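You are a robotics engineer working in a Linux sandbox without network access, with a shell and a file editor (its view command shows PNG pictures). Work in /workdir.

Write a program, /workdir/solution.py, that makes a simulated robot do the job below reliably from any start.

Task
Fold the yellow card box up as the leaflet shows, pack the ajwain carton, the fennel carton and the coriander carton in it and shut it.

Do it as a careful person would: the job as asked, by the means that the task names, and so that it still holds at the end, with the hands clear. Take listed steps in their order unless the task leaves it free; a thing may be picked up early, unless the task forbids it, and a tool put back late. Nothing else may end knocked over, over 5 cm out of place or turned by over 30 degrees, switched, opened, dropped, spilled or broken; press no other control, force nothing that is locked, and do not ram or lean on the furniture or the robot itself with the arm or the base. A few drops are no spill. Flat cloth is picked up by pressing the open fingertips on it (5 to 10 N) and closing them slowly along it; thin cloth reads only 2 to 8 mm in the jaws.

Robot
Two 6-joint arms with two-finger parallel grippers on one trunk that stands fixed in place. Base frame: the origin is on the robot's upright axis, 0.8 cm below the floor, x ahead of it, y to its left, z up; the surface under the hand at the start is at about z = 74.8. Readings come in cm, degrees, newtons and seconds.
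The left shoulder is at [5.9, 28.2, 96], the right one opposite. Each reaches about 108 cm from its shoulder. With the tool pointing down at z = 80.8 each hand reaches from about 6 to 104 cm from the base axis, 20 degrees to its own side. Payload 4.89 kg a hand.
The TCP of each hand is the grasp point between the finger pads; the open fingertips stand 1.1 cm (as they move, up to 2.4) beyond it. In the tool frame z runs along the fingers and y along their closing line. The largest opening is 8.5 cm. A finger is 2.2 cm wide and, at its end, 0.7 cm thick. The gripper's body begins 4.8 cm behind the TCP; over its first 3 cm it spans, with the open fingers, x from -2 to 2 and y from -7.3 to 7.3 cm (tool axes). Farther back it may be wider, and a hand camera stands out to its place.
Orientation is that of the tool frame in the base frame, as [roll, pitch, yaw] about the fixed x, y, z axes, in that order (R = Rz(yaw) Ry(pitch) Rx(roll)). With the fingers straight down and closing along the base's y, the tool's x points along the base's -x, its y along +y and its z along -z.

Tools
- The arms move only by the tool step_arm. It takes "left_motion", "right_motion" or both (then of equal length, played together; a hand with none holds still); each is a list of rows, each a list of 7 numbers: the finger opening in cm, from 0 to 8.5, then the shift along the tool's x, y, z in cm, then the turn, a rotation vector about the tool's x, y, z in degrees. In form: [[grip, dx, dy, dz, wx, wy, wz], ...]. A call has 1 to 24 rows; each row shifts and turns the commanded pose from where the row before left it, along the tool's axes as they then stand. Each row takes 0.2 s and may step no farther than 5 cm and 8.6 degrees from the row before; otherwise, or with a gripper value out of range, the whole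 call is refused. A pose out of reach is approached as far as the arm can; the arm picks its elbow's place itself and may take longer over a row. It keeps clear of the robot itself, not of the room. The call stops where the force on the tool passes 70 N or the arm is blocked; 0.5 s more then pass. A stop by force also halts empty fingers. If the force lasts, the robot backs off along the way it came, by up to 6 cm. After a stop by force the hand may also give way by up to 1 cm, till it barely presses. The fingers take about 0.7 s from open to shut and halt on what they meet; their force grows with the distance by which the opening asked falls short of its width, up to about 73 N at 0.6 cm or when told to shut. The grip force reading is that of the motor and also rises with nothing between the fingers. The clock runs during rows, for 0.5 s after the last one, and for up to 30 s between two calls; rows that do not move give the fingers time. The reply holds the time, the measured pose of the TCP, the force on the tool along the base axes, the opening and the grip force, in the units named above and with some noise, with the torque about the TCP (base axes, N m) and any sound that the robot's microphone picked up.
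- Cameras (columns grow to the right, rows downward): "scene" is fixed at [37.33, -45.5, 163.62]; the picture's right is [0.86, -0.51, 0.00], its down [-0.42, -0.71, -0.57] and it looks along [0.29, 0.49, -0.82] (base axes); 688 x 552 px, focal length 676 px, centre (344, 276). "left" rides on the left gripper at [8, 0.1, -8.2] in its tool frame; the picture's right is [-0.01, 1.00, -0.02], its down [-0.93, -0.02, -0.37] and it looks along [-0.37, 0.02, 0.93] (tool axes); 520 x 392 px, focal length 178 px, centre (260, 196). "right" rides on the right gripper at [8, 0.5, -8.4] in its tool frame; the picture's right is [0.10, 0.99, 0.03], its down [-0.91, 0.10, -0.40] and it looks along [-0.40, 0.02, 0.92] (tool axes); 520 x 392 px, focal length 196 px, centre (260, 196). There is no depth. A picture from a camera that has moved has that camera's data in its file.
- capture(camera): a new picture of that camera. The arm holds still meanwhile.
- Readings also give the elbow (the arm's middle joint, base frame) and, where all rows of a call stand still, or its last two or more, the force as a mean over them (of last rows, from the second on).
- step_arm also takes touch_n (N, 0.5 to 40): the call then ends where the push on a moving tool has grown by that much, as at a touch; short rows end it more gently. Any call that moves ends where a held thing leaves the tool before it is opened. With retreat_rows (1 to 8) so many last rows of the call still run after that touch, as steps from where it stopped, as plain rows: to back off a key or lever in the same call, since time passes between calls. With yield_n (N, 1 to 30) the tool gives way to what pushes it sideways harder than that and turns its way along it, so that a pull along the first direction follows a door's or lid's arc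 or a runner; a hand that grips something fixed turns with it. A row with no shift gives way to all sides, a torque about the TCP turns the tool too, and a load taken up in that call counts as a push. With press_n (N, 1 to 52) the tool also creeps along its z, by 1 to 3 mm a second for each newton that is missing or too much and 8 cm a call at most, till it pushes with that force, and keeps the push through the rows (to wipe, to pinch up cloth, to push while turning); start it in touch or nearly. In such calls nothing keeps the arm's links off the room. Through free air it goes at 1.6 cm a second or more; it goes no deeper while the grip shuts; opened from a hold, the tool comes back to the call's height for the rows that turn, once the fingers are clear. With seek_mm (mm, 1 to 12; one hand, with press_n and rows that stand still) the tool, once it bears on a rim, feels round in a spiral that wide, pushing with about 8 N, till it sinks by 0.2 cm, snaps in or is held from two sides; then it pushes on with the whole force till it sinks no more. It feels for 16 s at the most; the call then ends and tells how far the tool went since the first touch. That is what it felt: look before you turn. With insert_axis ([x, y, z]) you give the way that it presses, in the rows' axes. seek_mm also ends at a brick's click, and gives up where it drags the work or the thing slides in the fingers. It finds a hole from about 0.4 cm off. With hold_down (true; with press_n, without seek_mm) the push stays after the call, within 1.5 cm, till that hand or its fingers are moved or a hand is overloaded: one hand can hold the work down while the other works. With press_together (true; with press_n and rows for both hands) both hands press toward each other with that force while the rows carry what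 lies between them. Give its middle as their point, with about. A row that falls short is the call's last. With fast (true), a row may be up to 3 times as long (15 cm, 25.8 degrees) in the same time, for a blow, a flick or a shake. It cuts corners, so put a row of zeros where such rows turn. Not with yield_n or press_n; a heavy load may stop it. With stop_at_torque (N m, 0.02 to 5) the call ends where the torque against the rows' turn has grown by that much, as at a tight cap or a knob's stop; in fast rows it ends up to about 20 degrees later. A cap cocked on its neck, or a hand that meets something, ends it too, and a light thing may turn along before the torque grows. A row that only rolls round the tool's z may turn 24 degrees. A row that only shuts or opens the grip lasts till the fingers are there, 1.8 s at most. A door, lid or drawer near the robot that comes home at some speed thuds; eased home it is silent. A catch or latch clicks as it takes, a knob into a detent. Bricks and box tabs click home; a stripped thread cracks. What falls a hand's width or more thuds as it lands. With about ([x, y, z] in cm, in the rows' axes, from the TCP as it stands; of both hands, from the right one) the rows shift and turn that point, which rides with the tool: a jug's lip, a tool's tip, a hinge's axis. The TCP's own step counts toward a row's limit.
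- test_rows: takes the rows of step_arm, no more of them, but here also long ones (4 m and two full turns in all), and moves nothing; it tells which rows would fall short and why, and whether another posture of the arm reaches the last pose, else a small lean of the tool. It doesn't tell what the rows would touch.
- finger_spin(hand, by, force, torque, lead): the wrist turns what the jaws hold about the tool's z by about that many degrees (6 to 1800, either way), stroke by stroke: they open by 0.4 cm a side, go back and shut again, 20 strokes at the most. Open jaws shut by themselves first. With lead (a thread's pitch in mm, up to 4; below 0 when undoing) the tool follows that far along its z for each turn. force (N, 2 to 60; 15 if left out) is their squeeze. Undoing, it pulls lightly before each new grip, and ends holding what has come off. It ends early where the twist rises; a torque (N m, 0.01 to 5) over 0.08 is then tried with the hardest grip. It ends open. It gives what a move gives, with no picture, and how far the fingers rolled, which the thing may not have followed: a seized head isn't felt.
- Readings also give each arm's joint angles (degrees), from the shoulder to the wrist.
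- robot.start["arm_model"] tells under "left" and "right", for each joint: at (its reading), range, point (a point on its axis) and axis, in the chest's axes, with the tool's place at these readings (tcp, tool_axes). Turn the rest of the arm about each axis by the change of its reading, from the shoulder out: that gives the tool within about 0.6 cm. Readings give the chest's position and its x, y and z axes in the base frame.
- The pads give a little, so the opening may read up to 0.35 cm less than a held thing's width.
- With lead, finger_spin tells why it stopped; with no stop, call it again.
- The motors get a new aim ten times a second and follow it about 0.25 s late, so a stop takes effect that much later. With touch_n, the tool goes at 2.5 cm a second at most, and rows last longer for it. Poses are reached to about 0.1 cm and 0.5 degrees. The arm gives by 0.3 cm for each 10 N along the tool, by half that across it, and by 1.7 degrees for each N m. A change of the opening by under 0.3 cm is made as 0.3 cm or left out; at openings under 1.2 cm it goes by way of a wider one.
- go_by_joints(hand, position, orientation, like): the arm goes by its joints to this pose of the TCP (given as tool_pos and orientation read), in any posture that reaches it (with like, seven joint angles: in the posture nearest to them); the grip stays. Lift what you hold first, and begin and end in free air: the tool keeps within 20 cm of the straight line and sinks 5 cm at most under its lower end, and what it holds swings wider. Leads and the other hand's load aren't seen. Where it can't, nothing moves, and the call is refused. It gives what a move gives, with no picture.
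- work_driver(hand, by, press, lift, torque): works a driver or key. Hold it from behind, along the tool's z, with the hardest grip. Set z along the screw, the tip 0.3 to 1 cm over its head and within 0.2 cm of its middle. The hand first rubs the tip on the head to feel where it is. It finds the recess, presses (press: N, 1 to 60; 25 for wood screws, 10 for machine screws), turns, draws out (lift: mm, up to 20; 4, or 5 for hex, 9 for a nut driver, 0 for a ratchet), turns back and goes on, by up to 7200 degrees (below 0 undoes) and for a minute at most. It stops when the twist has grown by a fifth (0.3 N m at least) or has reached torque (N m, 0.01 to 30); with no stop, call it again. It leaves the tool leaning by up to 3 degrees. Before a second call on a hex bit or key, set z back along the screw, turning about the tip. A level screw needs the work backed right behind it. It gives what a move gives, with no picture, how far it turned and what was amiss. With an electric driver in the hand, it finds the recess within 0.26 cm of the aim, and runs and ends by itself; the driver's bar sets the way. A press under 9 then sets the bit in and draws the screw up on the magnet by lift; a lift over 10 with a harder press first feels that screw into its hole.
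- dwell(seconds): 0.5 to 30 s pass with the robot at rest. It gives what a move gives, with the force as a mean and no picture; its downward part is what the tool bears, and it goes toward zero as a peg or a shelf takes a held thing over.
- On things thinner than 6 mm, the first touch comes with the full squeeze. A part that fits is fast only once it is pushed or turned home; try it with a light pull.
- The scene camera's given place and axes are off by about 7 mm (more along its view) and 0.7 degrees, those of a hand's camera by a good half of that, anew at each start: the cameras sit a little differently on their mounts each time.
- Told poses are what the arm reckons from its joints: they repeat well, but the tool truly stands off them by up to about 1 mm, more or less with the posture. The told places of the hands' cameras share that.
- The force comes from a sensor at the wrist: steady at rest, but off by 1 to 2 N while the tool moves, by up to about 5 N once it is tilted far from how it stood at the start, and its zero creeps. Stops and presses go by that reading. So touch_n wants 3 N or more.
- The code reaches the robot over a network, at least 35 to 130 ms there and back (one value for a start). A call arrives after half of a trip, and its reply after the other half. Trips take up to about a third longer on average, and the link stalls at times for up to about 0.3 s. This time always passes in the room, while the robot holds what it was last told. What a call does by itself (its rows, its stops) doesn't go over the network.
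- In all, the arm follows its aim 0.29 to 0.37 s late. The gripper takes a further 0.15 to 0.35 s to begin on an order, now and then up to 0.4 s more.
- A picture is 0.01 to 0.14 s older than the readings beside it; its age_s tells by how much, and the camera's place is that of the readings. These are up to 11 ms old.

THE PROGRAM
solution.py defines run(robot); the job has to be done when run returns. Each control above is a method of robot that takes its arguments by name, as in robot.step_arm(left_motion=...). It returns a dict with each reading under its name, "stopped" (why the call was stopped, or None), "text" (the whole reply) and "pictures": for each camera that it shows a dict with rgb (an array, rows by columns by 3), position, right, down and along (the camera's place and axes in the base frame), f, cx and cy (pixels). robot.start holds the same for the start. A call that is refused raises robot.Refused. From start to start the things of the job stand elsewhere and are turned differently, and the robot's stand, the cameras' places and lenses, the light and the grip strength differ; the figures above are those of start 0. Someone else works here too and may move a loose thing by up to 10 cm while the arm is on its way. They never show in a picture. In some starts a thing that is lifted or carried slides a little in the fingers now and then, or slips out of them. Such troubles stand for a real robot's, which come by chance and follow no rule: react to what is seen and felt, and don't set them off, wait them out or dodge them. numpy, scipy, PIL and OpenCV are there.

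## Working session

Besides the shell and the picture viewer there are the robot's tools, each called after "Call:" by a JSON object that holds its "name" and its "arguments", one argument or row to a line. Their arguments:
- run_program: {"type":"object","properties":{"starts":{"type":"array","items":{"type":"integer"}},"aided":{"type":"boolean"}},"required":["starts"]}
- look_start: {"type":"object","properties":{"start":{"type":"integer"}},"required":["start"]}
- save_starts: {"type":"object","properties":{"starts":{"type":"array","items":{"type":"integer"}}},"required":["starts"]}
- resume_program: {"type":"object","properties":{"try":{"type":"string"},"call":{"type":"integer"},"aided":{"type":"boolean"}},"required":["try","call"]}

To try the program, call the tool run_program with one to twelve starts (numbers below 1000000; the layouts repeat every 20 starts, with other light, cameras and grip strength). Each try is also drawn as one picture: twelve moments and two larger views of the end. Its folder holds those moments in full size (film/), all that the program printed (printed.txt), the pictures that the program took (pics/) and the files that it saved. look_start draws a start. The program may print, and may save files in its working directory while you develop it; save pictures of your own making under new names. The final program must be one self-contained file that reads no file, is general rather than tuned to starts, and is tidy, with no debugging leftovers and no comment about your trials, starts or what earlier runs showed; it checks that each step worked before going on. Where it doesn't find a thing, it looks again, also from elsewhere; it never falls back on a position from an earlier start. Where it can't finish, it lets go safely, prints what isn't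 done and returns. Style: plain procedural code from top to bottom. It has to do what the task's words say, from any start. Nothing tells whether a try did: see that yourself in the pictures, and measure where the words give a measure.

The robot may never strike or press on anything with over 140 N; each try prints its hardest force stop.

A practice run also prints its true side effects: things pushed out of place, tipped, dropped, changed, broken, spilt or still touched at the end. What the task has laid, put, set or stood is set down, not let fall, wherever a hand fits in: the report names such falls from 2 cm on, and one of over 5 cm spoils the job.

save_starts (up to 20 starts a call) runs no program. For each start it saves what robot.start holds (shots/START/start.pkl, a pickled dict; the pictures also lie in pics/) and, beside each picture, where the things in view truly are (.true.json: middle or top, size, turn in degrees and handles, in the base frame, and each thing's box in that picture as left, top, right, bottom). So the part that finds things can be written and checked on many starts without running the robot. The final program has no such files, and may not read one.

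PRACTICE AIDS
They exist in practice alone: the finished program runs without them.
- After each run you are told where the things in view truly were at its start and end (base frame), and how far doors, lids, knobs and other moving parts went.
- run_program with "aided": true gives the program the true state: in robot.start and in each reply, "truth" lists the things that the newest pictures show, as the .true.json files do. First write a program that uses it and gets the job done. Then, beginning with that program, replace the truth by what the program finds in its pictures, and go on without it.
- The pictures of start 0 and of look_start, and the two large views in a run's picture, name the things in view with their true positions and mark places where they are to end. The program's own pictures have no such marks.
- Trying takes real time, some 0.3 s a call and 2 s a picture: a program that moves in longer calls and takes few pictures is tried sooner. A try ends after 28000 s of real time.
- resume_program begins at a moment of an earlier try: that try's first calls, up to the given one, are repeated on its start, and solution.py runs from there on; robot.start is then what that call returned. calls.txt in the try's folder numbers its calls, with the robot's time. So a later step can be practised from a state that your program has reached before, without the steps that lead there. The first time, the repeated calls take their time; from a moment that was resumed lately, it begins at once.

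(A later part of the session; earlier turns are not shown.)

View /workdir/runs/075_start148/film.png

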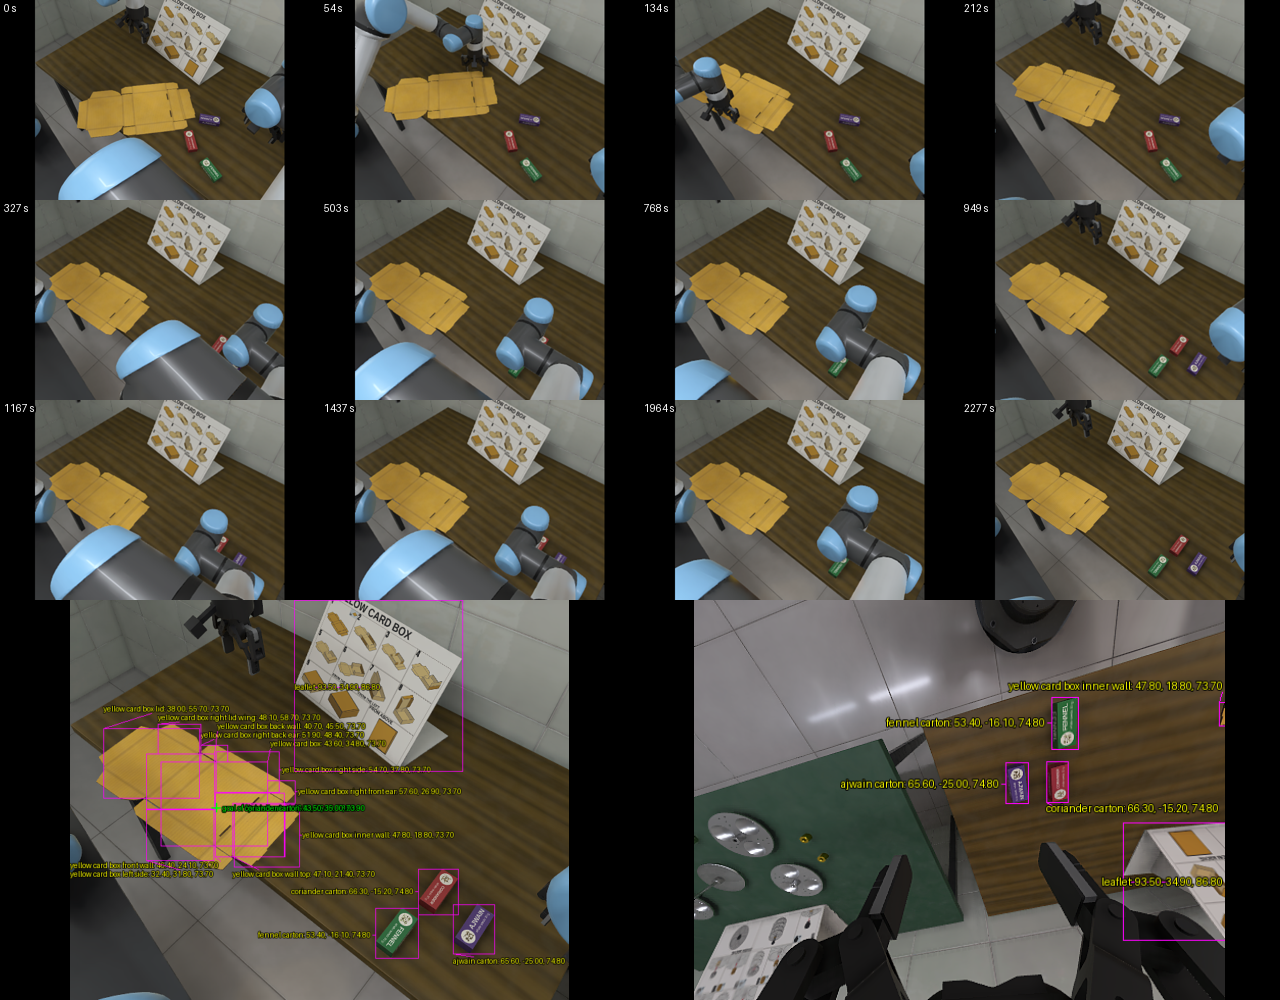

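View /workdir/runs/075_start151/film.png

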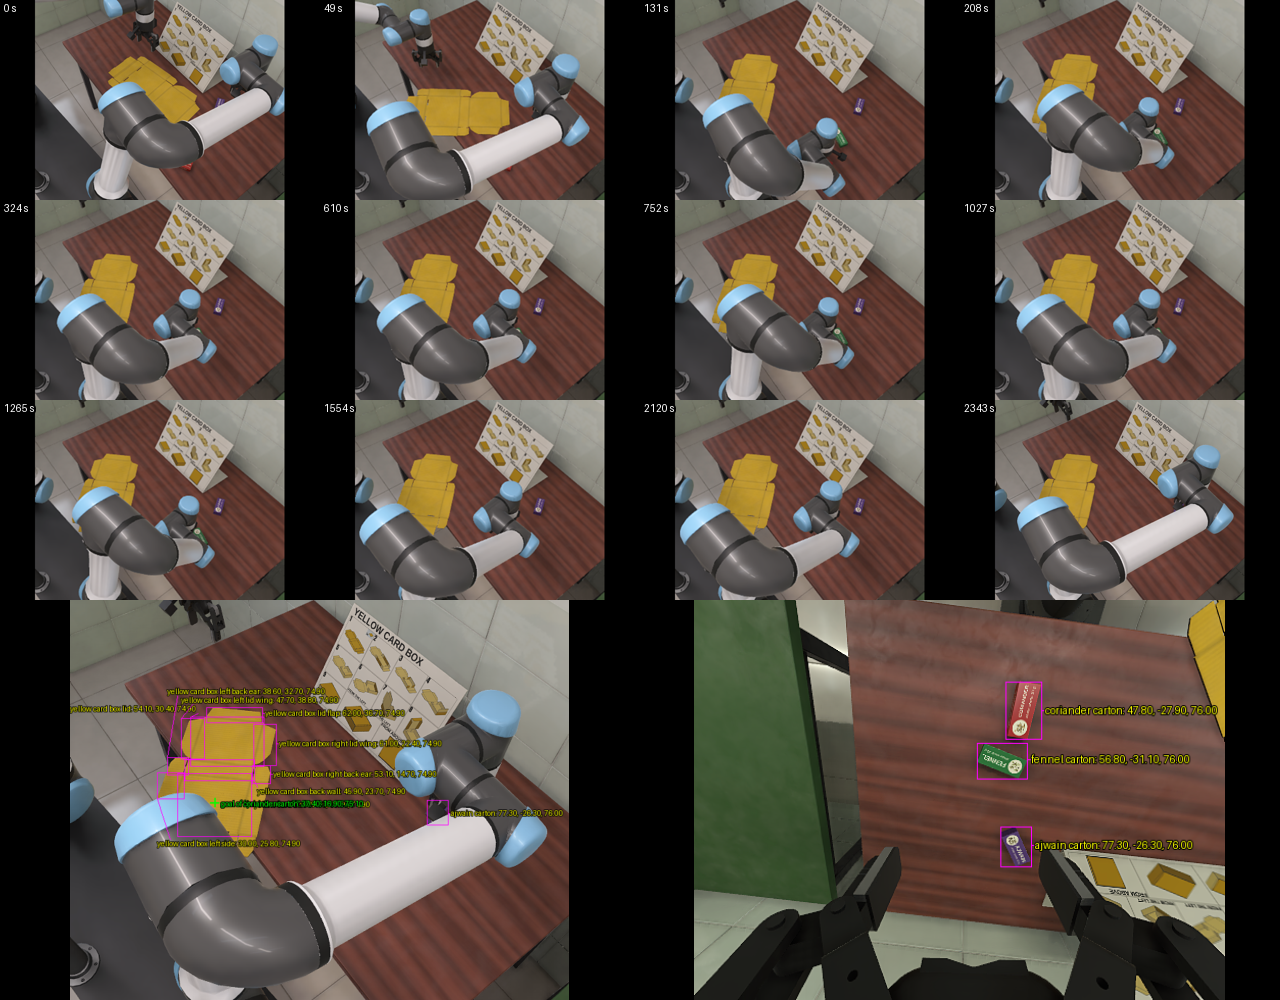

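View /workdir/runs/075_start149/film.png

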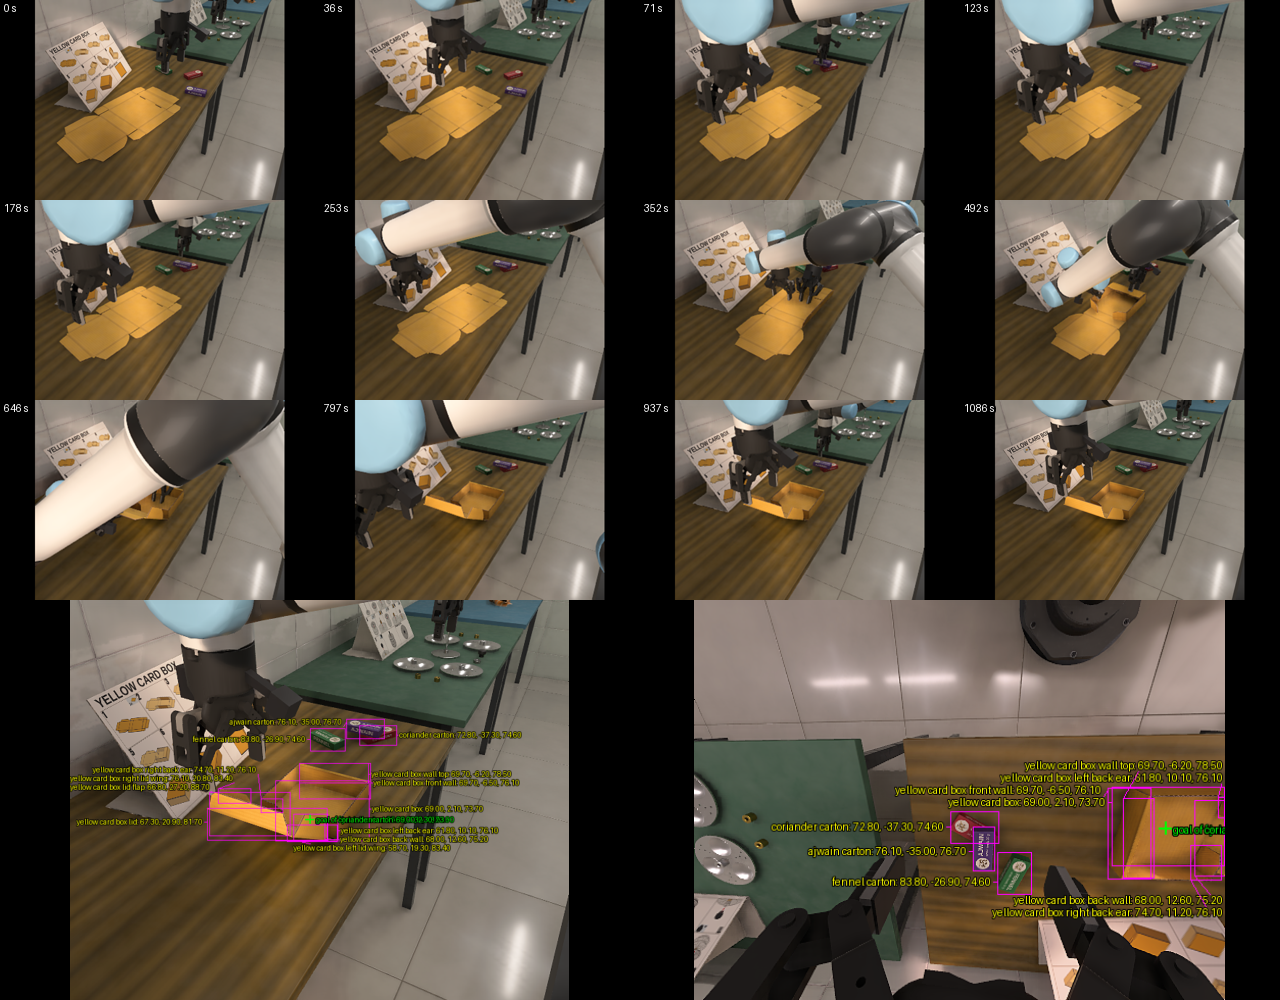

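```bash
cd /workdir && cat dev/v.py
```

```text
# The blank, lying flat in its own frame: x across, y from the front wall to the lid.
# Each panel has its parent and its outline; the first two corners are the ends of its crease.
CARD = 0.3
PANELS = {
    "base": (None, [(9.15, -8.65), (9.15, 8.65), (-9.15, 8.65), (-9.15, -8.65)]),
    "front wall": ("base", [(9.15, -8.65), (-9.15, -8.65), (-9.15, -13.45), (9.15, -13.45)]),
    "wall top": ("front wall", [(9.15, -13.45), (-9.15, -13.45), (-9.15, -14.15), (9.15, -14.15)]),
    "inner wall": ("wall top", [(8.85, -14.15), (-8.85, -14.15), (-8.62, -18.75), (-6.9, -18.75), (-6.7, -19.05), (-3.5, -19.05),
                                (-3.3, -18.75), (3.3, -18.75), (3.5, -19.05), (6.7, -19.05), (6.9, -18.75), (8.62, -18.75)]),
    "back wall": ("base", [(-9.15, 8.65), (9.15, 8.65), (9.15, 13.45), (-9.15, 13.45)]),
    "lid": ("back wall", [(-8.7, 13.45), (8.7, 13.45), (8.7, 29.78), (-8.7, 29.78)]),
    "flap": ("lid", [(-8.17, 29.78), (8.17, 29.78), (7.03, 33.71), (-7.03, 33.71)]),
    "far side": ("base", [(9.15, 8.32), (9.15, -8.32), (13.95, -8.32), (13.95, 8.32)]),
    "far front ear": ("far side", [(13.77, -8.32), (9.5, -8.32), (9.5, -14.3), (12.8, -14.3), (13.77, -12.3)]),
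    "far back ear": ("far side", [(9.5, 8.32), (13.77, 8.32), (13.77, 11.9), (12.8, 13.87), (9.5, 13.87)]),
    "far wing": ("lid", [(8.7, 29.12), (8.7, 13.89), (9.55, 14.2), (10.2, 14.75), (11.25, 15.92), (12.64, 18.45), (12.64, 27.47)]),
}
for name, (parent, outline) in list(PANELS.items()):
    if name.startswith("far"):
        PANELS[name.replace("far", "near")] = (parent.replace("far", "near"), [(-x, y) for x, y in outline[1::-1] + outline[:1:-1]])
CREASES = list(PANELS)[1:]
# Each thing stands out from the table by one colour channel against another.
CHANNELS = {"box": (1, 2), "ajwain": (2, 1), "fennel": (1, 0), "coriander": (0, 1)}
CARTONS = list(CHANNELS)[1:]
MOUNT = {(hand, k): spread for hand in HANDS for k, spread in enumerate((0.4, 0.4, 0.6, 0.5, 0.5, 0.5))}
CELL = 0.5
GRID = np.stack(np.meshgrid(np.arange(20, 115, CELL), np.arange(-75, 85, CELL), indexing="ij"), -1)


def view(name, picture):
    """A hand camera's picture, made ready for measuring."""
    rgb = cv2.GaussianBlur(np.asarray(picture["rgb"], np.float32), (0, 0), 0.7)
    balls = [hand_spheres((*measured(hand), opening(hand))) for hand in HANDS]
    if S["carrier"]:
        p, axes = measured(S["carrier"])
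        balls += [vec(*(p + axes @ (x, 0, 2)), 2.6) for x in (-3.3, 0, 3.3)]
    return dict(name=name, rgb=rgb, position=vec(*picture["position"]), f=picture["f"], centre=vec(picture["cx"], picture["cy"]),
                axes=np.column_stack([picture["right"], picture["down"], picture["along"]]), hands=np.vstack(balls))


def hidden(shot, points):
    """Which of the points lie behind a hand in the picture."""
    rays, centres = points - shot["position"], shot["hands"][:, :3] - shot["position"]
    far = np.linalg.norm(rays, axis=-1, keepdims=True)
    ahead = rays / far @ centres.T
    tangent = (centres ** 2).sum(1) - shot["hands"][:, 3] ** 2
    return ((tangent > 0) & (ahead > 0) & (ahead < far) & (ahead ** 2 > tangent)).any(-1)


def shade(shot, thing):
    """How much each pixel has the thing's colour; the white print on a carton is filled in."""
    if thing not in shot:
        more, less = (shot["rgb"][..., k] for k in CHANNELS[thing])
        shot[thing] = (more - less) / 100
        if thing != "box":
            size = int(np.clip(2 * shot["f"] / (shot["position"][2] - S["box"]["z"]), 5, 30)) * 2 + 1
            patch = cv2.getStructuringElement(cv2.MORPH_ELLIPSE, (size, size))
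            shot[thing] = cv2.morphologyEx(2 * (more - less) / (more + less + 60), cv2.MORPH_CLOSE, patch)
    return shot[thing]


def camera(shot, state):
    off = vec(*(state.get((shot["name"], k), S["mount"].get((shot["name"], k), 0)) for k in range(6)))
    return shot["position"] + shot["axes"] @ off[:3], shot["axes"] @ rot(off[3:])


def project(shot, points, state={}):
    eye, axes = camera(shot, state)
    p = (points - eye) @ axes
    return shot["centre"] + shot["f"] * p[..., :2] / np.maximum(p[..., 2:], 0.5)


def sample(image, pixels):
    """The picture's values at a table of pixels; NaN outside it."""
    pixels = pixels.astype(np.float32)
    values = cv2.remap(image, pixels[..., 0], pixels[..., 1], cv2.INTER_LINEAR)
    values[((pixels < 1) | (pixels > vec(*image.shape[1::-1]) - 2)).any(-1)] = np.nan
    return values


def panels(state):
    """The middle plane of each panel in the box frame: its corners and the normal of its inner face."""
    placed, out = {None: (np.eye(3), UP * CARD / 2)}, {}
    for name, (parent, outline) in PANELS.items():
        corners = np.c_[outline, np.zeros(len(outline))]
        turn, shift = placed[parent]
        if parent and state[name]:
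            fold = rot(np.sign(corners[1] - corners[0]) * state[name])
            turn, shift = turn @ fold, shift + turn @ (corners[0] - fold @ corners[0])
        placed[name] = turn, shift
        out[name] = corners @ turn.T + shift, turn[:, 2]
    return out


def faces(state, eye):
    """The thing's faces that are turned to the eye, in the base frame."""
    origin, axes = vec(state["x"], state["y"], state["z"]), rot(UP * state["yaw"])
    eye = (eye - origin) @ axes
    if state["thing"] == "box":
        out = [corners + normal * np.sign((eye - corners[0]) @ normal) * CARD / 2 for corners, normal in panels(state).values()]
    else:
        half = vec(state["length"], state["width"], state["height"]) / 2
        square = vec([1, -1, -1], [1, 1, -1], [1, 1, 1], [1, -1, 1])
        out = [np.roll(square, k, 1) * half * np.sign(eye) + UP * half[2] for k in range(3)]
    return [origin + face @ axes.T for face in out]


def face_at(shot, state, outlines, pixels):
    """Which of the faces shows at each pixel; -1 for none."""
    eye, axes = camera(shot, state)
    rays = np.c_[(pixels - shot["centre"]) / shot["f"], np.ones(len(pixels))] @ axes.T
    nearest, depth = np.full(len(pixels), -1), np.full(len(pixels), np.inf)
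    for k, face in enumerate(outlines):
        u = face[1] - face[0]
        normal = np.cross(u, face[2] - face[1])
        plane = np.c_[u, np.cross(normal, u)]
        far = (face[0] - eye) @ normal / (rays @ normal + 1e-12)
        a = (face - eye) @ plane - (rays * far[:, None] @ plane)[:, None]
        b = np.roll(a, 1, 1)
        crossings = ((a[..., 1] > 0) != (b[..., 1] > 0)) & ((a[..., 0] * b[..., 1] > a[..., 1] * b[..., 0]) == (b[..., 1] > a[..., 1]))
        hit = (crossings.sum(1) % 2 == 1) & (far > 0) & (far < depth)
        nearest[hit], depth[hit] = k, far[hit]
    return nearest


def edge_points(shot, state):
    """Points on the edges that should show in a picture, as weights on the faces' corners, with their outward normals there."""
    outlines = faces(state, shot["position"])
    corners = np.vstack(outlines)
    rows, first = [], 0
    for k, face in enumerate(outlines):
        for i, length in enumerate(np.linalg.norm(np.roll(face, -1, 0) - face, axis=1)):
            n = int(length / 0.6)
            rows += [(k, first + i, first + (i + 1) % len(face), k > 0 and i > 0, (t + 0.5) / n) for t in range(n)]
        first += len(face)
    rows = np.array(rows)
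    face, start, end, cut = rows[:, :4].T.astype(int)
    weights = np.eye(first)[start] * (1 - rows[:, 4:]) + np.eye(first)[end] * rows[:, 4:]
    pixels = project(shot, weights @ corners, state)
    along = project(shot, weights @ corners + 0.01 * (corners[end] - corners[start]), state) - pixels
    normals = along[:, ::-1] * (1, -1) / (np.linalg.norm(along, axis=1, keepdims=True) + 1e-9)
    one, other = face_at(shot, state, outlines, np.vstack([pixels - 2.5 * normals, pixels + 2.5 * normals])).reshape(2, -1)
    normals[one != face] *= -1
    beyond = np.where(one == face, other, one)
    shows = beyond < 0
    if state["thing"] == "box":
        parents = np.array([list(PANELS).index(parent or "base") for parent, _ in PANELS.values()])
        raised = (weights @ corners)[:, 2] > state["z"] + 1.5
        shows |= (cut > 0) & raised & (parents[beyond] != face)
    shows &= ~hidden(shot, weights @ corners)
    keep = shows & ((one == face) != (other == face)) & (abs(pixels / shot["centre"] - 1) < 0.97).all(1)
    return weights[keep], pixels[keep], normals[keep], beyond[keep] >= 0


def edge_steps(shot, thing, pixels, normals, within, reach):
    """The fall of the thing's colour across each edge point, at each whole pixel up to reach from it."""
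    line = pixels[:, None] + np.arange(-reach - 1, reach + 2)[:, None] * normals[:, None]
    across = normals[:, None, ::-1] * (1.5, -1.5)
    falls = [sample(shade(shot, thing), line + k * across) for k in (-1, 0, 1)]
    falls = np.nan_to_num([f[:, :-2] - f[:, 2:] for f in falls])
    return np.where(within[:, None], abs(falls.mean(0)), falls.mean(0)) - falls.std(0)


def find_edges(shot, state, reach):
    """For each edge point: its weights, where the picture has it, its normal, how clear it is and how many pixels off."""
    weights, pixels, normals, within = edge_points(shot, state)
    if not len(pixels):
        return weights, pixels, normals, np.zeros(0), np.zeros(0)
    falls = edge_steps(shot, state["thing"], pixels, normals, within, reach + 1)
    offsets = np.arange(-reach, reach + 1)
    best = (falls[:, 1:-1] * (1 - 0.5 * (offsets / reach) ** 2)).argmax(1)
    before, peak, after = (falls[np.arange(len(best)), best + k] for k in range(3))
    off = offsets[best] + np.clip((after - before) / 2 / np.maximum(2 * peak - before - after, 1e-6), -0.5, 0.5)
    trust = np.clip(peak / 0.06 - 0.4, 0, 1) * (peak >= np.maximum(before, after))
    return weights, pixels + off[:, None] * normals, normals, trust, off


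def fit(shots, state, spreads, reaches=(12, 6, 3, 2)):
    """Moves the given values of the state, each within about its spread, till the thing's edges lie on those in the pictures."""
    keys, spread = list(spreads), vec(*spreads.values())
    prior = vec(*(state[k] if k in state else S["mount"][k] for k in keys))
    change = np.zeros(len(keys))

    def changed(by):
        return {**state, **dict(zip(keys, prior + by * spread))}

    def misses(by):
        moved = changed(by)
        return np.concatenate([((project(shot, weights @ np.vstack(faces(moved, shot["position"])), moved) - targets) * normals).sum(1)
                               for shot, (weights, targets, normals, *_) in zip(shots, found)])

    for reach in reaches:
        found = [find_edges(shot, changed(change), reach) for shot in shots]
        trust = np.concatenate([f[3] for f in found])
        miss = misses(change)
        slopes = np.column_stack([(misses(change + 1e-4 * unit) - miss) / 1e-4 for unit in np.eye(len(keys))])
        step = np.zeros(len(keys))
        for scale in np.geomspace(reach / 1.5, 0.25 + reach / 8, 8):
            weighted = slopes.T * trust / (1 + ((miss + slopes @ step) / scale) ** 2) ** 2 / (2 + reach)
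            step = -np.linalg.solve(weighted @ slopes + np.eye(len(keys)), weighted @ miss + change)
        change += step
    return changed(change)


def agreement(shots, state):
    """The share of the thing's edges that the pictures show where the state has them."""
    found = [find_edges(shot, state, 3) for shot in shots]
    hits = np.concatenate([trust * (abs(off) < 1.3) for *_, trust, off in found])
    return hits.sum() / (len(hits) + 3)


def plan_view(shot, image, height):
    """A picture's values as seen from above, on GRID at that height; NaN where it doesn't show them."""
    points = np.dstack([GRID, np.full(GRID.shape[:2], height)])
    return np.where(hidden(shot, points), np.nan, sample(image, project(shot, points)))


def search(shots, state, count=2):
    """The likeliest places and turns of a thing anywhere on the table."""
    box = state["thing"] == "box"
    height = state["z"] + (CARD if box else state["height"])
    plans = np.array([plan_view(shot, shade(shot, state["thing"]), height) for shot in shots])
    plan = np.clip(np.nansum(plans, 0) / np.maximum(np.isfinite(plans).sum(0), 1), 0, None)
    size = 80 if box else 16
    outlines = faces({**state, "x": 0, "y": 0, "yaw": 0}, vec(1, 1, 1000))
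    best = []
    for yaw in range(-180, 180 if box else 0, 6):
        inside = np.zeros((2 * size + 1, 2 * size + 1), np.float32)
        for face in outlines:
            cv2.fillPoly(inside, [np.round((face @ rot(UP * yaw).T)[:, 1::-1] / CELL + size).astype(np.int32)], 1)
        rim = cv2.dilate(inside, cv2.getStructuringElement(cv2.MORPH_ELLIPSE, (11, 11) if box else (7, 7))) - inside
        score = cv2.filter2D(plan, -1, inside / inside.sum() - rim / rim.sum(), borderType=cv2.BORDER_REPLICATE)
        if not box:
            score[on_table(GRID @ (1, 1j)) < 0] = 0
        x, y = GRID.reshape(-1, 2)[score.argmax()]
        best.append((score.max(), {**state, "x": x, "y": y, "yaw": yaw}))
    peaks = [b for k, b in enumerate(best) if b[0] >= max(best[k - 1][0], best[(k + 1) % len(best)][0])]
    return [b[1] for b in sorted(peaks, key=lambda b: -b[0])[:count]]


def find_border(plans, centre, headings, distances, length):
    """The straight piece of line at which the wood's colour ends, as its middle and its outward direction."""
    best = -np.inf, None, None
    for out in turned(headings):
        spots = centre + out * (distances[:, None] + 1j * np.arange(-45, 46))
        cells = (np.dstack([spots.real, spots.imag]) - GRID[0, 0])[..., ::-1] / CELL
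        falls = 0
        for plan in plans:
            warmth = sample(plan, cells)
            fall = np.minimum(warmth[:-6] - warmth[6:], 1.5 * (warmth[2:-4] - warmth[4:-2]))
            falls += np.clip(np.nan_to_num(fall), -0.1, 0.15)
        score = cv2.blur(falls, (length, 1), borderType=cv2.BORDER_CONSTANT)
        if score.max() > best[0]:
            best = score.max(), spots[3:-3].flat[score.argmax()], out
    return best[1:]


def place(state):
    return complex(state["x"], state["y"])


def survey_table(shots):
    """Finds the table's front edge, its right end and the foot of the leaflet."""
    centre, turn = place(S["box"]), turned(S["box"]["yaw"])
    covered = beside_blank((GRID @ (1, 1j) - centre) / turn) < 1
    plans = []
    for shot in shots:
        red, blue = shot["rgb"][..., 0], shot["rgb"][..., 2]
        plans.append(np.where(covered, np.nan, plan_view(shot, (red - blue) / (red + blue + 60), S["box"]["z"])))
    S["front"] = find_border(plans, 60 + 5j, np.arange(155, 206), np.arange(-10, 36, CELL), 81)
    heading = np.angle(-S["front"][1], deg=True)
    S["leaflet"] = find_border(plans, centre + 7j * turn, heading + np.arange(-20, 21), np.arange(8, 55, CELL), 43)
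    S["end"] = find_border(plans, 70, heading + np.arange(-92, -87), np.arange(15, 72, CELL), 51)


def beside_blank(spots):
    """How far spots of the box frame lie outside the flat blank."""
    return np.minimum(np.maximum(abs(spots.real) - 13.95, abs(spots.imag - 7.4) - 21.7),
                      np.maximum(abs(spots.real) - 8.85, abs(spots.imag - 7.3) - 26.4))


def on_table(spots):
    """How far spots lie inside the table's edges."""
    return np.minimum(*(((middle - spots) / out).real for middle, out in (S["front"], S["end"])))


def leaflet_gap(spots, height=0.0):
    """How far points lie from the leaflet, which leans back from its foot."""
    behind = (spots - S["leaflet"][0]) / S["leaflet"][1]
    return np.maximum(height * cosd(54) - behind.real * sind(54), np.maximum(abs(behind.imag) - 21.5, height - 27))


def evidence(shots, state):
    """The edge points that the pictures bear out, less a share of those that they should."""
    found = [find_edges(shot, state, 3) for shot in shots]
    return sum((trust * np.exp(-(off / 2) ** 2) - 0.3).sum() for *_, trust, off in found)


def best_fit(shots, guesses, spreads):
    return max((fit(shots, guess, spreads, (16, 10, 6, 3, 2)) for guess in guesses), key=lambda state: evidence(shots, state))


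def nudged(state, shift, turn=0):
    return {**state, "x": state["x"] + shift.real, "y": state["y"] + shift.imag, "yaw": state["yaw"] + turn}


def pictures(*hands):
    wait(0.5)
    for hand in hands:
        resync(hand)
    return [view(hand, grab(hand)) for hand in hands]  # DEV
    return [view(hand, S["robot"].capture(camera=hand)["pictures"][hand]) for hand in hands]


def set_box(state):
    S["mount"].update({key: state.pop(key) for key in MOUNT if key in state})
    state["yaw"] = np.angle(turned(state["yaw"]), deg=True)
    S.update(box=state, origin=vec(state["x"], state["y"], state["z"]), axes=rot(UP * state["yaw"]))


def locate_box(shots, loose={}):
    """Brings the box's place, and the values named as loose, up to date; returns whether the pictures show it."""
    spreads = {"x": 2, "y": 2, "yaw": 6, **loose}
    before = S["box"]  # DEV
    box = fit(shots, S["box"], spreads, (10, 6, 3, 2))
    if agreement(shots, box) < 0.45:
        shifts = [0j, *(5 * turned(np.arange(0, 360, 60))), *(9 * turned(np.arange(15, 360, 30)))]
        nearby = [nudged(S["box"], shift, turn) for shift in shifts for turn in (-18, 0, 18)]
        box = best_fit(shots, [box] + search(shots, S["box"]) + nearby * int(S["box"]["near side"] > 10), spreads)
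    note(shots, before, box, loose)  # DEV
    if agreement(shots, box) < 0.3:
        return False
    set_box(box)
    return True


def locate_carton(shots, name):
    """Brings a carton's place and size up to date; returns whether the pictures show it."""
    carton = search(shots, dict(thing=name, z=S["box"]["z"], length=9.6, width=4.0, height=2.2), 1)[0]
    carton["z"] += CARD * (abs(place(carton) - place(S["box"])) < 9)
    guesses = [nudged(carton, along * turned(carton["yaw"])) for along in (-1.6, 0, 1.6)]
    spreads = dict(x=1, y=1, yaw=8, length=0.6, width=0.3, height=0.1)
    carton = best_fit(shots, guesses, spreads)
    if agreement(shots, carton) < 0.6:
        carton = best_fit(shots, [carton] + [{**guess, "width": 2.2, "height": 4.0} for guess in guesses], spreads)
    note(shots, guesses[1], carton, {})  # DEV
    if agreement(shots, carton) < 0.5:
        return False
    S["cartons"][name] = carton
    return True
```

```bash
cd /workdir && cat dev/s.py | head -330
```

```text
def blank_needs():
    poses = [("left", tip_pose((14.6, 0, 0), (-90, 3.2, 0), 7.5, 1)), ("left", tip_pose((14.6, 0, 8), (-90, 3.2, 0), 7.5, 1)),
             ("left", tip_pose((14.8, 5.5, 0.7), (-90, 12, 0), 4, 1)), ("left", tip_pose((15.3, 5.5, 3.8), (-90, 12, 0), 4, 1)),
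             ("right", tip_pose((10.3, -12.3, 8), (90, 8, 0), 4.5)), ("right", tip_pose((6.9, -5.2, 2.3), (-52, 8, 0), 1)),
             ("left", side_pose(71, 7, 4))]
    return poses, [-14.7, -20.5j, -9 + 28j, 13 + 28j, 14 - 13j]


def over(x, y, z, spin):
    return tip_pose((x, y, z), (spin, 0, 0), 8.5)


def resting_angles(crease):
    """The angles at which a crease, and those that bend along with it, may have come to rest."""
    if crease == "front wall":
        return [dict(zip(CREASES, (wall, top, inner))) for wall in (1, 12, 24, 35, 47) for top, inner in ((2, 1), (16, 1), (56, 1), (56, 40))]
    if crease == "lid":
        return [{"back wall": 35 + lid / 3, "lid": lid} for lid in range(1, 60, 8)] + [{"back wall": 88, "lid": lid} for lid in range(20, 96, 12)]
    return [{crease: angle} for angle in range(1, 136, 10)]


def look(paths, crease=None, expected={}):
    """Takes the hands along their paths and sees where the box is and whether the given crease stands as expected, or how else."""
    go(paths)
    shots = pictures(*paths)
    before, guess = S["box"], {**S["box"], **expected}
    others = resting_angles(crease) if crease else [{}]
    bent = [name for name in CREASES if guess[name] not in (0, 90)]
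    moving = {name: 5 if name in expected else 3 for name in bent if name in (*expected, "back wall", "lid")}
    moving.update(dict.fromkeys(others[0], 5))
    loose = {**dict.fromkeys(bent, 2), **moving}
    if crease:
        spreads = {"x": 1, "y": 1, "yaw": 3, **loose}
        likely = best_fit(shots, [guess], spreads)
        other = best_fit(shots, [{**before, **angles} for angles in others], spreads)
        log("  scan", crease, *[f"{[round(s[k]) for k in others[0]]}:{evidence(shots, s):.0f}" for s in (likely, other)])  # DEV
        differs = abs(sum(other[name] - likely[name] for name in others[0])) > 12
        if differs and evidence(shots, other) > evidence(shots, likely) + 8:
            guess, likely = before, other
        guess = {**guess, **{key: likely[key] for key in ("x", "y", "yaw", *moving)}}
    set_box(guess)
    if not locate_box(shots, loose):
        set_box(before)
        raise RuntimeError("the box does not look as it should")
    S["box"].update({name: guess[name] for name in CREASES if name not in moving})
    scan(shots, moving)  # DEV


def take_hold(hand, x, y, lean, newtons):
    """Presses the box's floor onto the table with the fingertips, unless the hand does so already."""
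    side = HANDS[hand]
    if np.linalg.norm(tip_now(hand) - (x, y, 0.8)) < 1.5 and force(hand)[2] > 10:
        return
    for low in HANDS:
        if tip_now(low)[2] < 2:
            lift(low, 3 if low == hand else 9)
    at = lambda z: tip_pose((x, y, z), (-90 * side, 0, lean * side), 3)
    go({hand: [at(min(9, tip_now(hand)[2])), at(2.5), at(1.2)]})
    hold_down(hand, newtons)


def study_blank():
    """Looks at the blank closely from three sides, which tells both its place and how the cameras sit."""
    shots = []
    for spin in (70, 0, -90):
        go({"left": [over(0, 22, 16, spin)], "right": [over(0, -12, 14, -spin)]})
        shots += pictures(*HANDS)
    before = S["box"]
    if not locate_box(shots[-2:]) or abs(place(S["box"]) - place(before)) > 1 or not locate_box(shots, MOUNT):
        raise RuntimeError("the blank is not where it was")


def lay_out():
    place_blank()
    study_blank()


def outer_finger(hinge, out, spin, lean, grip):
    """Which finger is the outer one at a panel, and the poses that put its tip so far out from the crease and so high."""
    finger = np.sign(aim(spin)[:, 1] @ out)
    return finger, lambda r, z, more=0: tip_pose(hinge + out * r + UP * z, (spin, *((lean + more) * out[:2])), grip, finger)


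def lift_edge(hand, hinge, out, length, spin, scoop, bites):
    """Raises a flat panel with a pad pressed against its edge. On the way the pad leans back by scoop; bites tells
    how far in it presses at each angle."""
    finger, at = outer_finger(hinge, out, spin, 3.2, 7.5)
    go({hand: [at(length + 0.7, z) for z in (8, 2, 0.5)]})
    go({hand: [at(length + 0.7, -0.8)]}, 0.2, touch_n=3)
    z = tip_now(hand, finger)[2] - hinge[2]
    rep("table", hand, finger)  # DEV
    go({hand: [at(length, z - 0.05), at(length - bites[0], z - 0.08)]}, 0.3)
    rep("edge", hand, finger)  # DEV
    length = (tip_now(hand, finger) - hinge) @ out
    go({hand: [at((length - bite) * cosd(a), z + (length - bite) * sind(a), min(1.5 * a, scoop)) for a, bite in bites.items()]})
    rep("lifted", hand, finger)  # DEV


def raise_side(name, sign):
    out = vec(sign, 0, 0)
    take_hold("right", -1.3 * sign, -1.5, 32, 48)
    look({"left": [over(sign * 6, 11, 14, -90)]})
    lift_edge("left", vec(sign * 9.15, 0, 0.15), out, 4.8, -90, 10, dict.fromkeys((0, 4, 10, 18, 27, 36, 45, 54, 62), 0.75))
    away = [shifted("left", out * 0.8 + UP), shifted("left", out * 2.3 + UP), shifted("left", out * 2 + UP * 5)]
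    look({"left": away + [over(sign * 6, 11, 13, -90), over(sign * -5, 10, 12, -90)]}, name, {name: 25})


def bend_side(name, sign):
    """Gets a finger under a raised side and bends it well past upright, so that it springs back to about there."""
    height = 4.8
    take_hold("right", -1.3 * sign, -1.5, 32, 48)
    finger, at = outer_finger(vec(sign * 9.3, 5.5, 0.15), vec(sign, 0, 0), -90, 12, 4)
    under = [at(height + r, z) for r, z in ((0, 8), (1.2, 4.6), (1.2, 2.8), (0.9, 1.8), (0.7, 0.5), (0.2, 0.5))]
    by_edge = [at(height * cosd(a) - 0.3, height * sind(a) - 1.4) for a in range(28, 85, 10)]
    by_face = [at(3.7 * cosd(a) + 0.15 * sind(a), 3.7 * sind(a) - 0.15 * cosd(a)) for a in (88, 98, 108, 118, 128, 136, 143)]
    go({"left": under + by_edge + by_face})
    wait(3)
    rep("over", "left", finger)  # DEV
    back = [at(3.9 * cosd(a), 3.9 * sind(a) + 0.15) for a in (122, 102, 82)]
    look({"left": back + [at(1.8, height), at(1.8, 8), over(sign * 4, 9, 14, -90)]}, name, {name: 77})


def fold_sides():
    for name, sign in (("near side", -1), ("far side", 1)):
        insist(name, 11, raise_side, sign)
        insist(name, 68, bend_side, sign)


def insist(name, least, fold, *how):
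    """Folds a crease, again if need be, till it is seen to stand at least that far."""
    for _ in range(4):
        if S["box"][name] < least:
            S["crease"] = name
            fold(name, *how)
    if S["box"][name] < least:
        raise RuntimeError(f"the {name} does not stay folded")


def hold_for(worker):
    """Has the other hand hold the box down, from the far end, while this one works at its own end."""
    holder, end = ("right", 1) if worker == "left" else ("left", -1)
    if tip_now(holder)[2] > 2:
        if tip_now(worker)[2] < 2:
            lift(worker)
        look({worker: [over(3, 13 * end, 12, -90 * end)], holder: [tip_pose((0, -8 * end, 12), (90 * end, 0, -32 * end), 5)]})
        take_hold(holder, 0, -2 * end, 32, 44)
        look({worker: [over(3, 13 * end, 12, -90 * end)]})


def fold_ear(name, sign, end):
    """Takes an ear between the fingers and twists it about its crease."""
    hand, lean = "left" if end > 0 else "right", sign * 8

    def at(a, height, grip):
        p = vec(sign * 9.15, end * 8.32, 0.15) + rot(vec(0, lean, 0)) @ vec(-sign * 4 * sind(a), end * 4 * cosd(a), height)
        return tip_pose(p, (sign * end * (a - 90), lean, 0), grip)

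    hold_for(hand)
    start = S["box"][name]
    go({hand: [at(start, 8, 4.5), at(start, 5, 4.5), at(start, 2.2, 4.5), at(start, 2.2, 0.6)]})
    go({hand: [at(a, 2.2, 0.6) for a in np.linspace(start, 140, 19)[1:]]})
    rep("twisted", hand)  # DEV
    back = [at(a, 2.2, 0.6) for a in np.linspace(132, 80, 8)] + [at(80, 2.2, 3), at(80, 8, 3)]
    look({hand: back + [over(sign * 3 + 3, end * 13, 13, 0)]}, name, {name: 70})


def fold_ears():
    for end, word in ((1, "back"), (-1, "front")):
        insist(f"far {word} ear", 55, fold_ear, 1, end)
        insist(f"near {word} ear", 55, fold_ear, -1, end)


def slope(angle):
    """The direction at that angle above the box's y axis."""
    return vec(0, cosd(angle), sind(angle))


def fold_front_wall(name):
    """Raises the front wall with the two panels beyond it, and starts their creases by tipping them over the ears."""
    hinge, out, length = vec(0, -8.65, 0.15), vec(0, -1, 0), 10.1
    hold_for("right")
    if S["box"][name] < 9:
        bites = {a: np.interp(a, [0, 10, 25], [0.6, 0.7, 0.85]) for a in (0, 3, 7, 12, 17, 22, 28, 34, 40, 46, 52)}
        lift_edge("right", hinge, out, length, 0, 26, bites)
        _, at = outer_finger(hinge, out, 0, 16, 7.5)
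        go({"right": [at(8, 9), at(11, 7)]})
        rep("off")  # DEV
    _, at = outer_finger(vec(0, 0, 0), out, 0, 12, 5.5)
    under = [at(20, 9), at(20, 3), at(19.6, 0.95), at(19, 0.95)]
    up = [at(8.35 + length * cosd(a), length * sind(a) - 1.05) for a in range(15, 95, 8)]
    tipped = lambda a: at(8.4 - 4.1 * sind(a) + 0.15 * cosd(a), 4.95 + 4.1 * cosd(a) + 0.15 * sind(a))
    go({"right": under + up + [tipped(a) for a in (20, 40, 60, 65)]})
    rep("tipped")  # DEV
    back = [tipped(a) for a in (45, 25, 0)] + [at(11, 8.7), at(14, 7.5), at(16.5, 7), at(17, 11)]
    go({"right": back})
    lift("left")
    look({"right": [over(0, -12, 17, 0)], "left": [over(0, 15, 16, -90)]}, name, {name: 47, "wall top": 16, "near side": 74, "far side": 74})


def corner_pose(first, second, down, corner=1):
    """The pose that puts one corner of each fingertip at the two points, the fingers running about along down."""
    grip = float(np.linalg.norm(second - first))
    y = (second - first) / grip
    x = np.cross(y, down) / np.linalg.norm(np.cross(y, down))
    axes = S["axes"] @ np.column_stack([x, y, np.cross(x, y)])
    return world((first + second) / 2) - axes @ vec(1.1 * corner, 0, tip_length(grip)), axes, min(grip, 8.5)


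def on_inner_wall(wall, top, inner, along=3.0):
    """A point on the outer face of the inner wall, with the three creases of the front at these angles."""
    turn = 180 - wall - top - inner
    return vec(-3.8, -8.65, 0.15) + 4.8 * slope(180 - wall) + 0.7 * slope(180 - wall - top) + along * slope(turn) + 0.15 * slope(turn + 90)


def side_pose(angle, height, grip):
    """The pose that holds the far side at that angle, so far from its crease."""
    tilt = rot(vec(0, 90 - angle, 0))
    return tip_pose(vec(9.15, 2.5, 0.15) + tilt @ UP * height, aim_of(tilt @ aim(-90, 0, 32)), grip)


def roll_inner_wall():
    """Raises the front wall, sets both sides upright, rolls the inner wall over the ears and pinches it against the front wall."""

    def both(p, x, lean, z=4.0):
        return corner_pose(vec(x, p[1] + 1.9, z), p + (min(x + 10.8, 0), 0, 0), slope(lean - 90))

    def swung(a):
        dip, lean = np.interp(a, [45, 90], [-15, -25]), np.interp(a, [-12, 90], [-5, -3])
        arm = np.interp(a, [-12, 20, 45, 90], [5.8, 7.7, 7.7, 5.6]) * vec(-cosd(a) * cosd(dip), -sind(a) * cosd(dip), sind(dip))
        return corner_pose(level + arm, level, rot(UP * a) @ slope(lean - 90))

    def pinched(inner, along, dip):
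        p = on_inner_wall(90, 96, inner, along)
        return corner_pose(p - (p[1] + 8.85) * slope(dip) / cosd(dip), p, -UP)

    def rolled(angles, x):
        p = on_inner_wall(*angles)
        return both(p, x, np.interp(sum(angles), [65, 110, 182], [35, 20, -5]), min(4.0, p[2] - 1.5))

    first, level = on_inner_wall(*(S["box"][crease] for crease in CREASES[:3])), on_inner_wall(87, 87, 8)
    rest = S["box"]["far side"]
    go({"right": [both(first + (0, -2.5, 4), -11.7, 35, 8), both(first + (0, -1, 0), -11.7, 35)],
        "left": [side_pose(rest, 7, 4), side_pose(rest, 2, 4), side_pose(rest, 2, 0)]})
    check_grip("left", "side")
    rep("side held", "left")  # DEV
    go({"right": [rolled(angles, -11.7) for angles in ((50, 20, 0), (65, 22, 2), (76, 24, 4))]})
    rep("76", "right", 1)  # DEV
    go({"left": [side_pose(angle, 2, 0) for angle in np.linspace(rest, 90, 5)[1:]]})
    hold_down("left", 10)
    rep("righted", "left")  # DEV
    go({"right": [rolled((80, 25, 5), -10.8), rolled((81, 25, 5), -10), rolled((82, 26, 5), -9.25)]})
    rep("82", "right", 1)  # DEV
    go({"right": [rolled(angles, -9.25) for angles in ((88, 30, 9), (89, 37, 13), (88, 50, 13), (87, 62, 13), (87, 74, 10), (87, 87, 8))]})
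    rep("87", "right", 1)  # DEV
    go({"right": [swung(a) for a in np.linspace(-12, 90, 15)]})
    rep("swung", "right", 1)  # DEV
    for stage in ((8, 3, 25), (16, 3, 25), (28, 3.1, 22), (38, 3.3, 17), (46, 3.5, 11), (52, 3.8, 5), (57, 4, 0)):
        go({"right": [pinched(*stage)]})
    rep("pinched", "right", 1)  # DEV
    pinch_walls(tip_now("right")[2] + 0.3)


def pinch_walls(height):
    """Pinches the inner wall against the front wall. The hand rocks so that its inner finger keeps rubbing upward,
    which helps the tabs over the floor, and then the other way, which works them down into their slots."""

    def rocked(phase, gap, grip):
        return tip_pose((-2.7, -8.85 + gap / 2, height), (9 * cosd(phase), 10 * sind(phase) - 6, 0), grip)

    phase, grip = -90, S["pose"]["right"][2]
    go({"right": [rocked(-70, grip, grip)]})
    while phase % 180 == 0 or opening("right") > 1.1:
        if phase > 3000:
            raise RuntimeError("the inner wall sticks on the floor")
        phase, grip = phase + 90, max(opening("right") - 0.6, 0.5)
        go({"right": [rocked(a, max(grip + 0.3, 1), grip) for a in (phase - 45, phase)]})
    rep(f"shut {phase}", "right", 1)  # DEV
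    check_grip("right", "front wall", 1)
    for _ in range(5):
        if S["events"].count("click") < 2:
            go({"right": [rocked(phase - a, 1, grip) for a in (45, 90, 135, 180)]})
            phase -= 180
            rep(f"back {phase}", "right", 1)  # DEV
    go({"right": [rocked(phase, gap, gap) for gap in (1.3, 2)] + [rocked(phase, 2, 4), tip_pose((-2.7, -8, 9), (0, 0, 0), 4)]})
    rep("released")  # DEV


def pitched(p, pitch):
    """A point of the box, once that is tipped up about its front edge."""
    return vec(0, -8.8, 0) + rot(vec(pitch, 0, 0)) @ (vec(*p) - vec(0, -8.8, 0))


def wall_pose(grip, height=1.8, pitch=0):
    return tip_pose(pitched((0, -8.3, height), pitch), (0, 0, -pitch), grip)


def press_tabs():
    """Presses on the wall's top, harder each time, till the inner wall's two tabs have clicked into the floor."""
    for x, depth in ((0, 3.9), (-4, 3.5), (2, 3.2), (-1, 2.9)):
        if x:
            go({"right": [tip_pose((-2.7, -8.85 + grip / 2, z), (0, 0, 0), grip + 1) for z, grip in ((9, 2), (1.8, 2), (1.8, 1))]})
            pinch_walls(1.8)
        go({"right": [tip_pose((x, -8, z), (0, 0, 0), 0) for z in (9, 6, 5, depth)]})
        rep("pressed")  # DEV
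        go({"right": [tip_pose((x, -8, 9), (0, 0, 0), 0)]})
        if S["events"].count("click") > 1:
            return


def fold_front():
    """Folds the front wall over the ears and locks it."""
    insist("front wall", 25, fold_front_wall)
    if S["box"]["inner wall"] < 75:
        S["events"] = ""
        roll_inner_wall()
        S["box"].update(dict.fromkeys(CREASES[:3] + ["near side", "far side", "near front ear", "far front ear"], 90))
    press_tabs()
    if "click" not in S["events"]:
        raise RuntimeError("the tabs of the inner wall do not click home")
    S["crease"] = None
    resync("left")
    go({"left": [shifted("left", (0, 0, 0), 4), shifted("left", (0, 2, 8), 4)]})


def on_lid(wall, lid, along, gap=0.0):
    """A point on the lid's middle line, or that far off its outer face, with the back wall and the lid at these angles."""
    return vec(0, 8.65, 0.15) + 4.8 * slope(wall) + along * slope(wall + lid) + gap * slope(wall + lid - 90)
```

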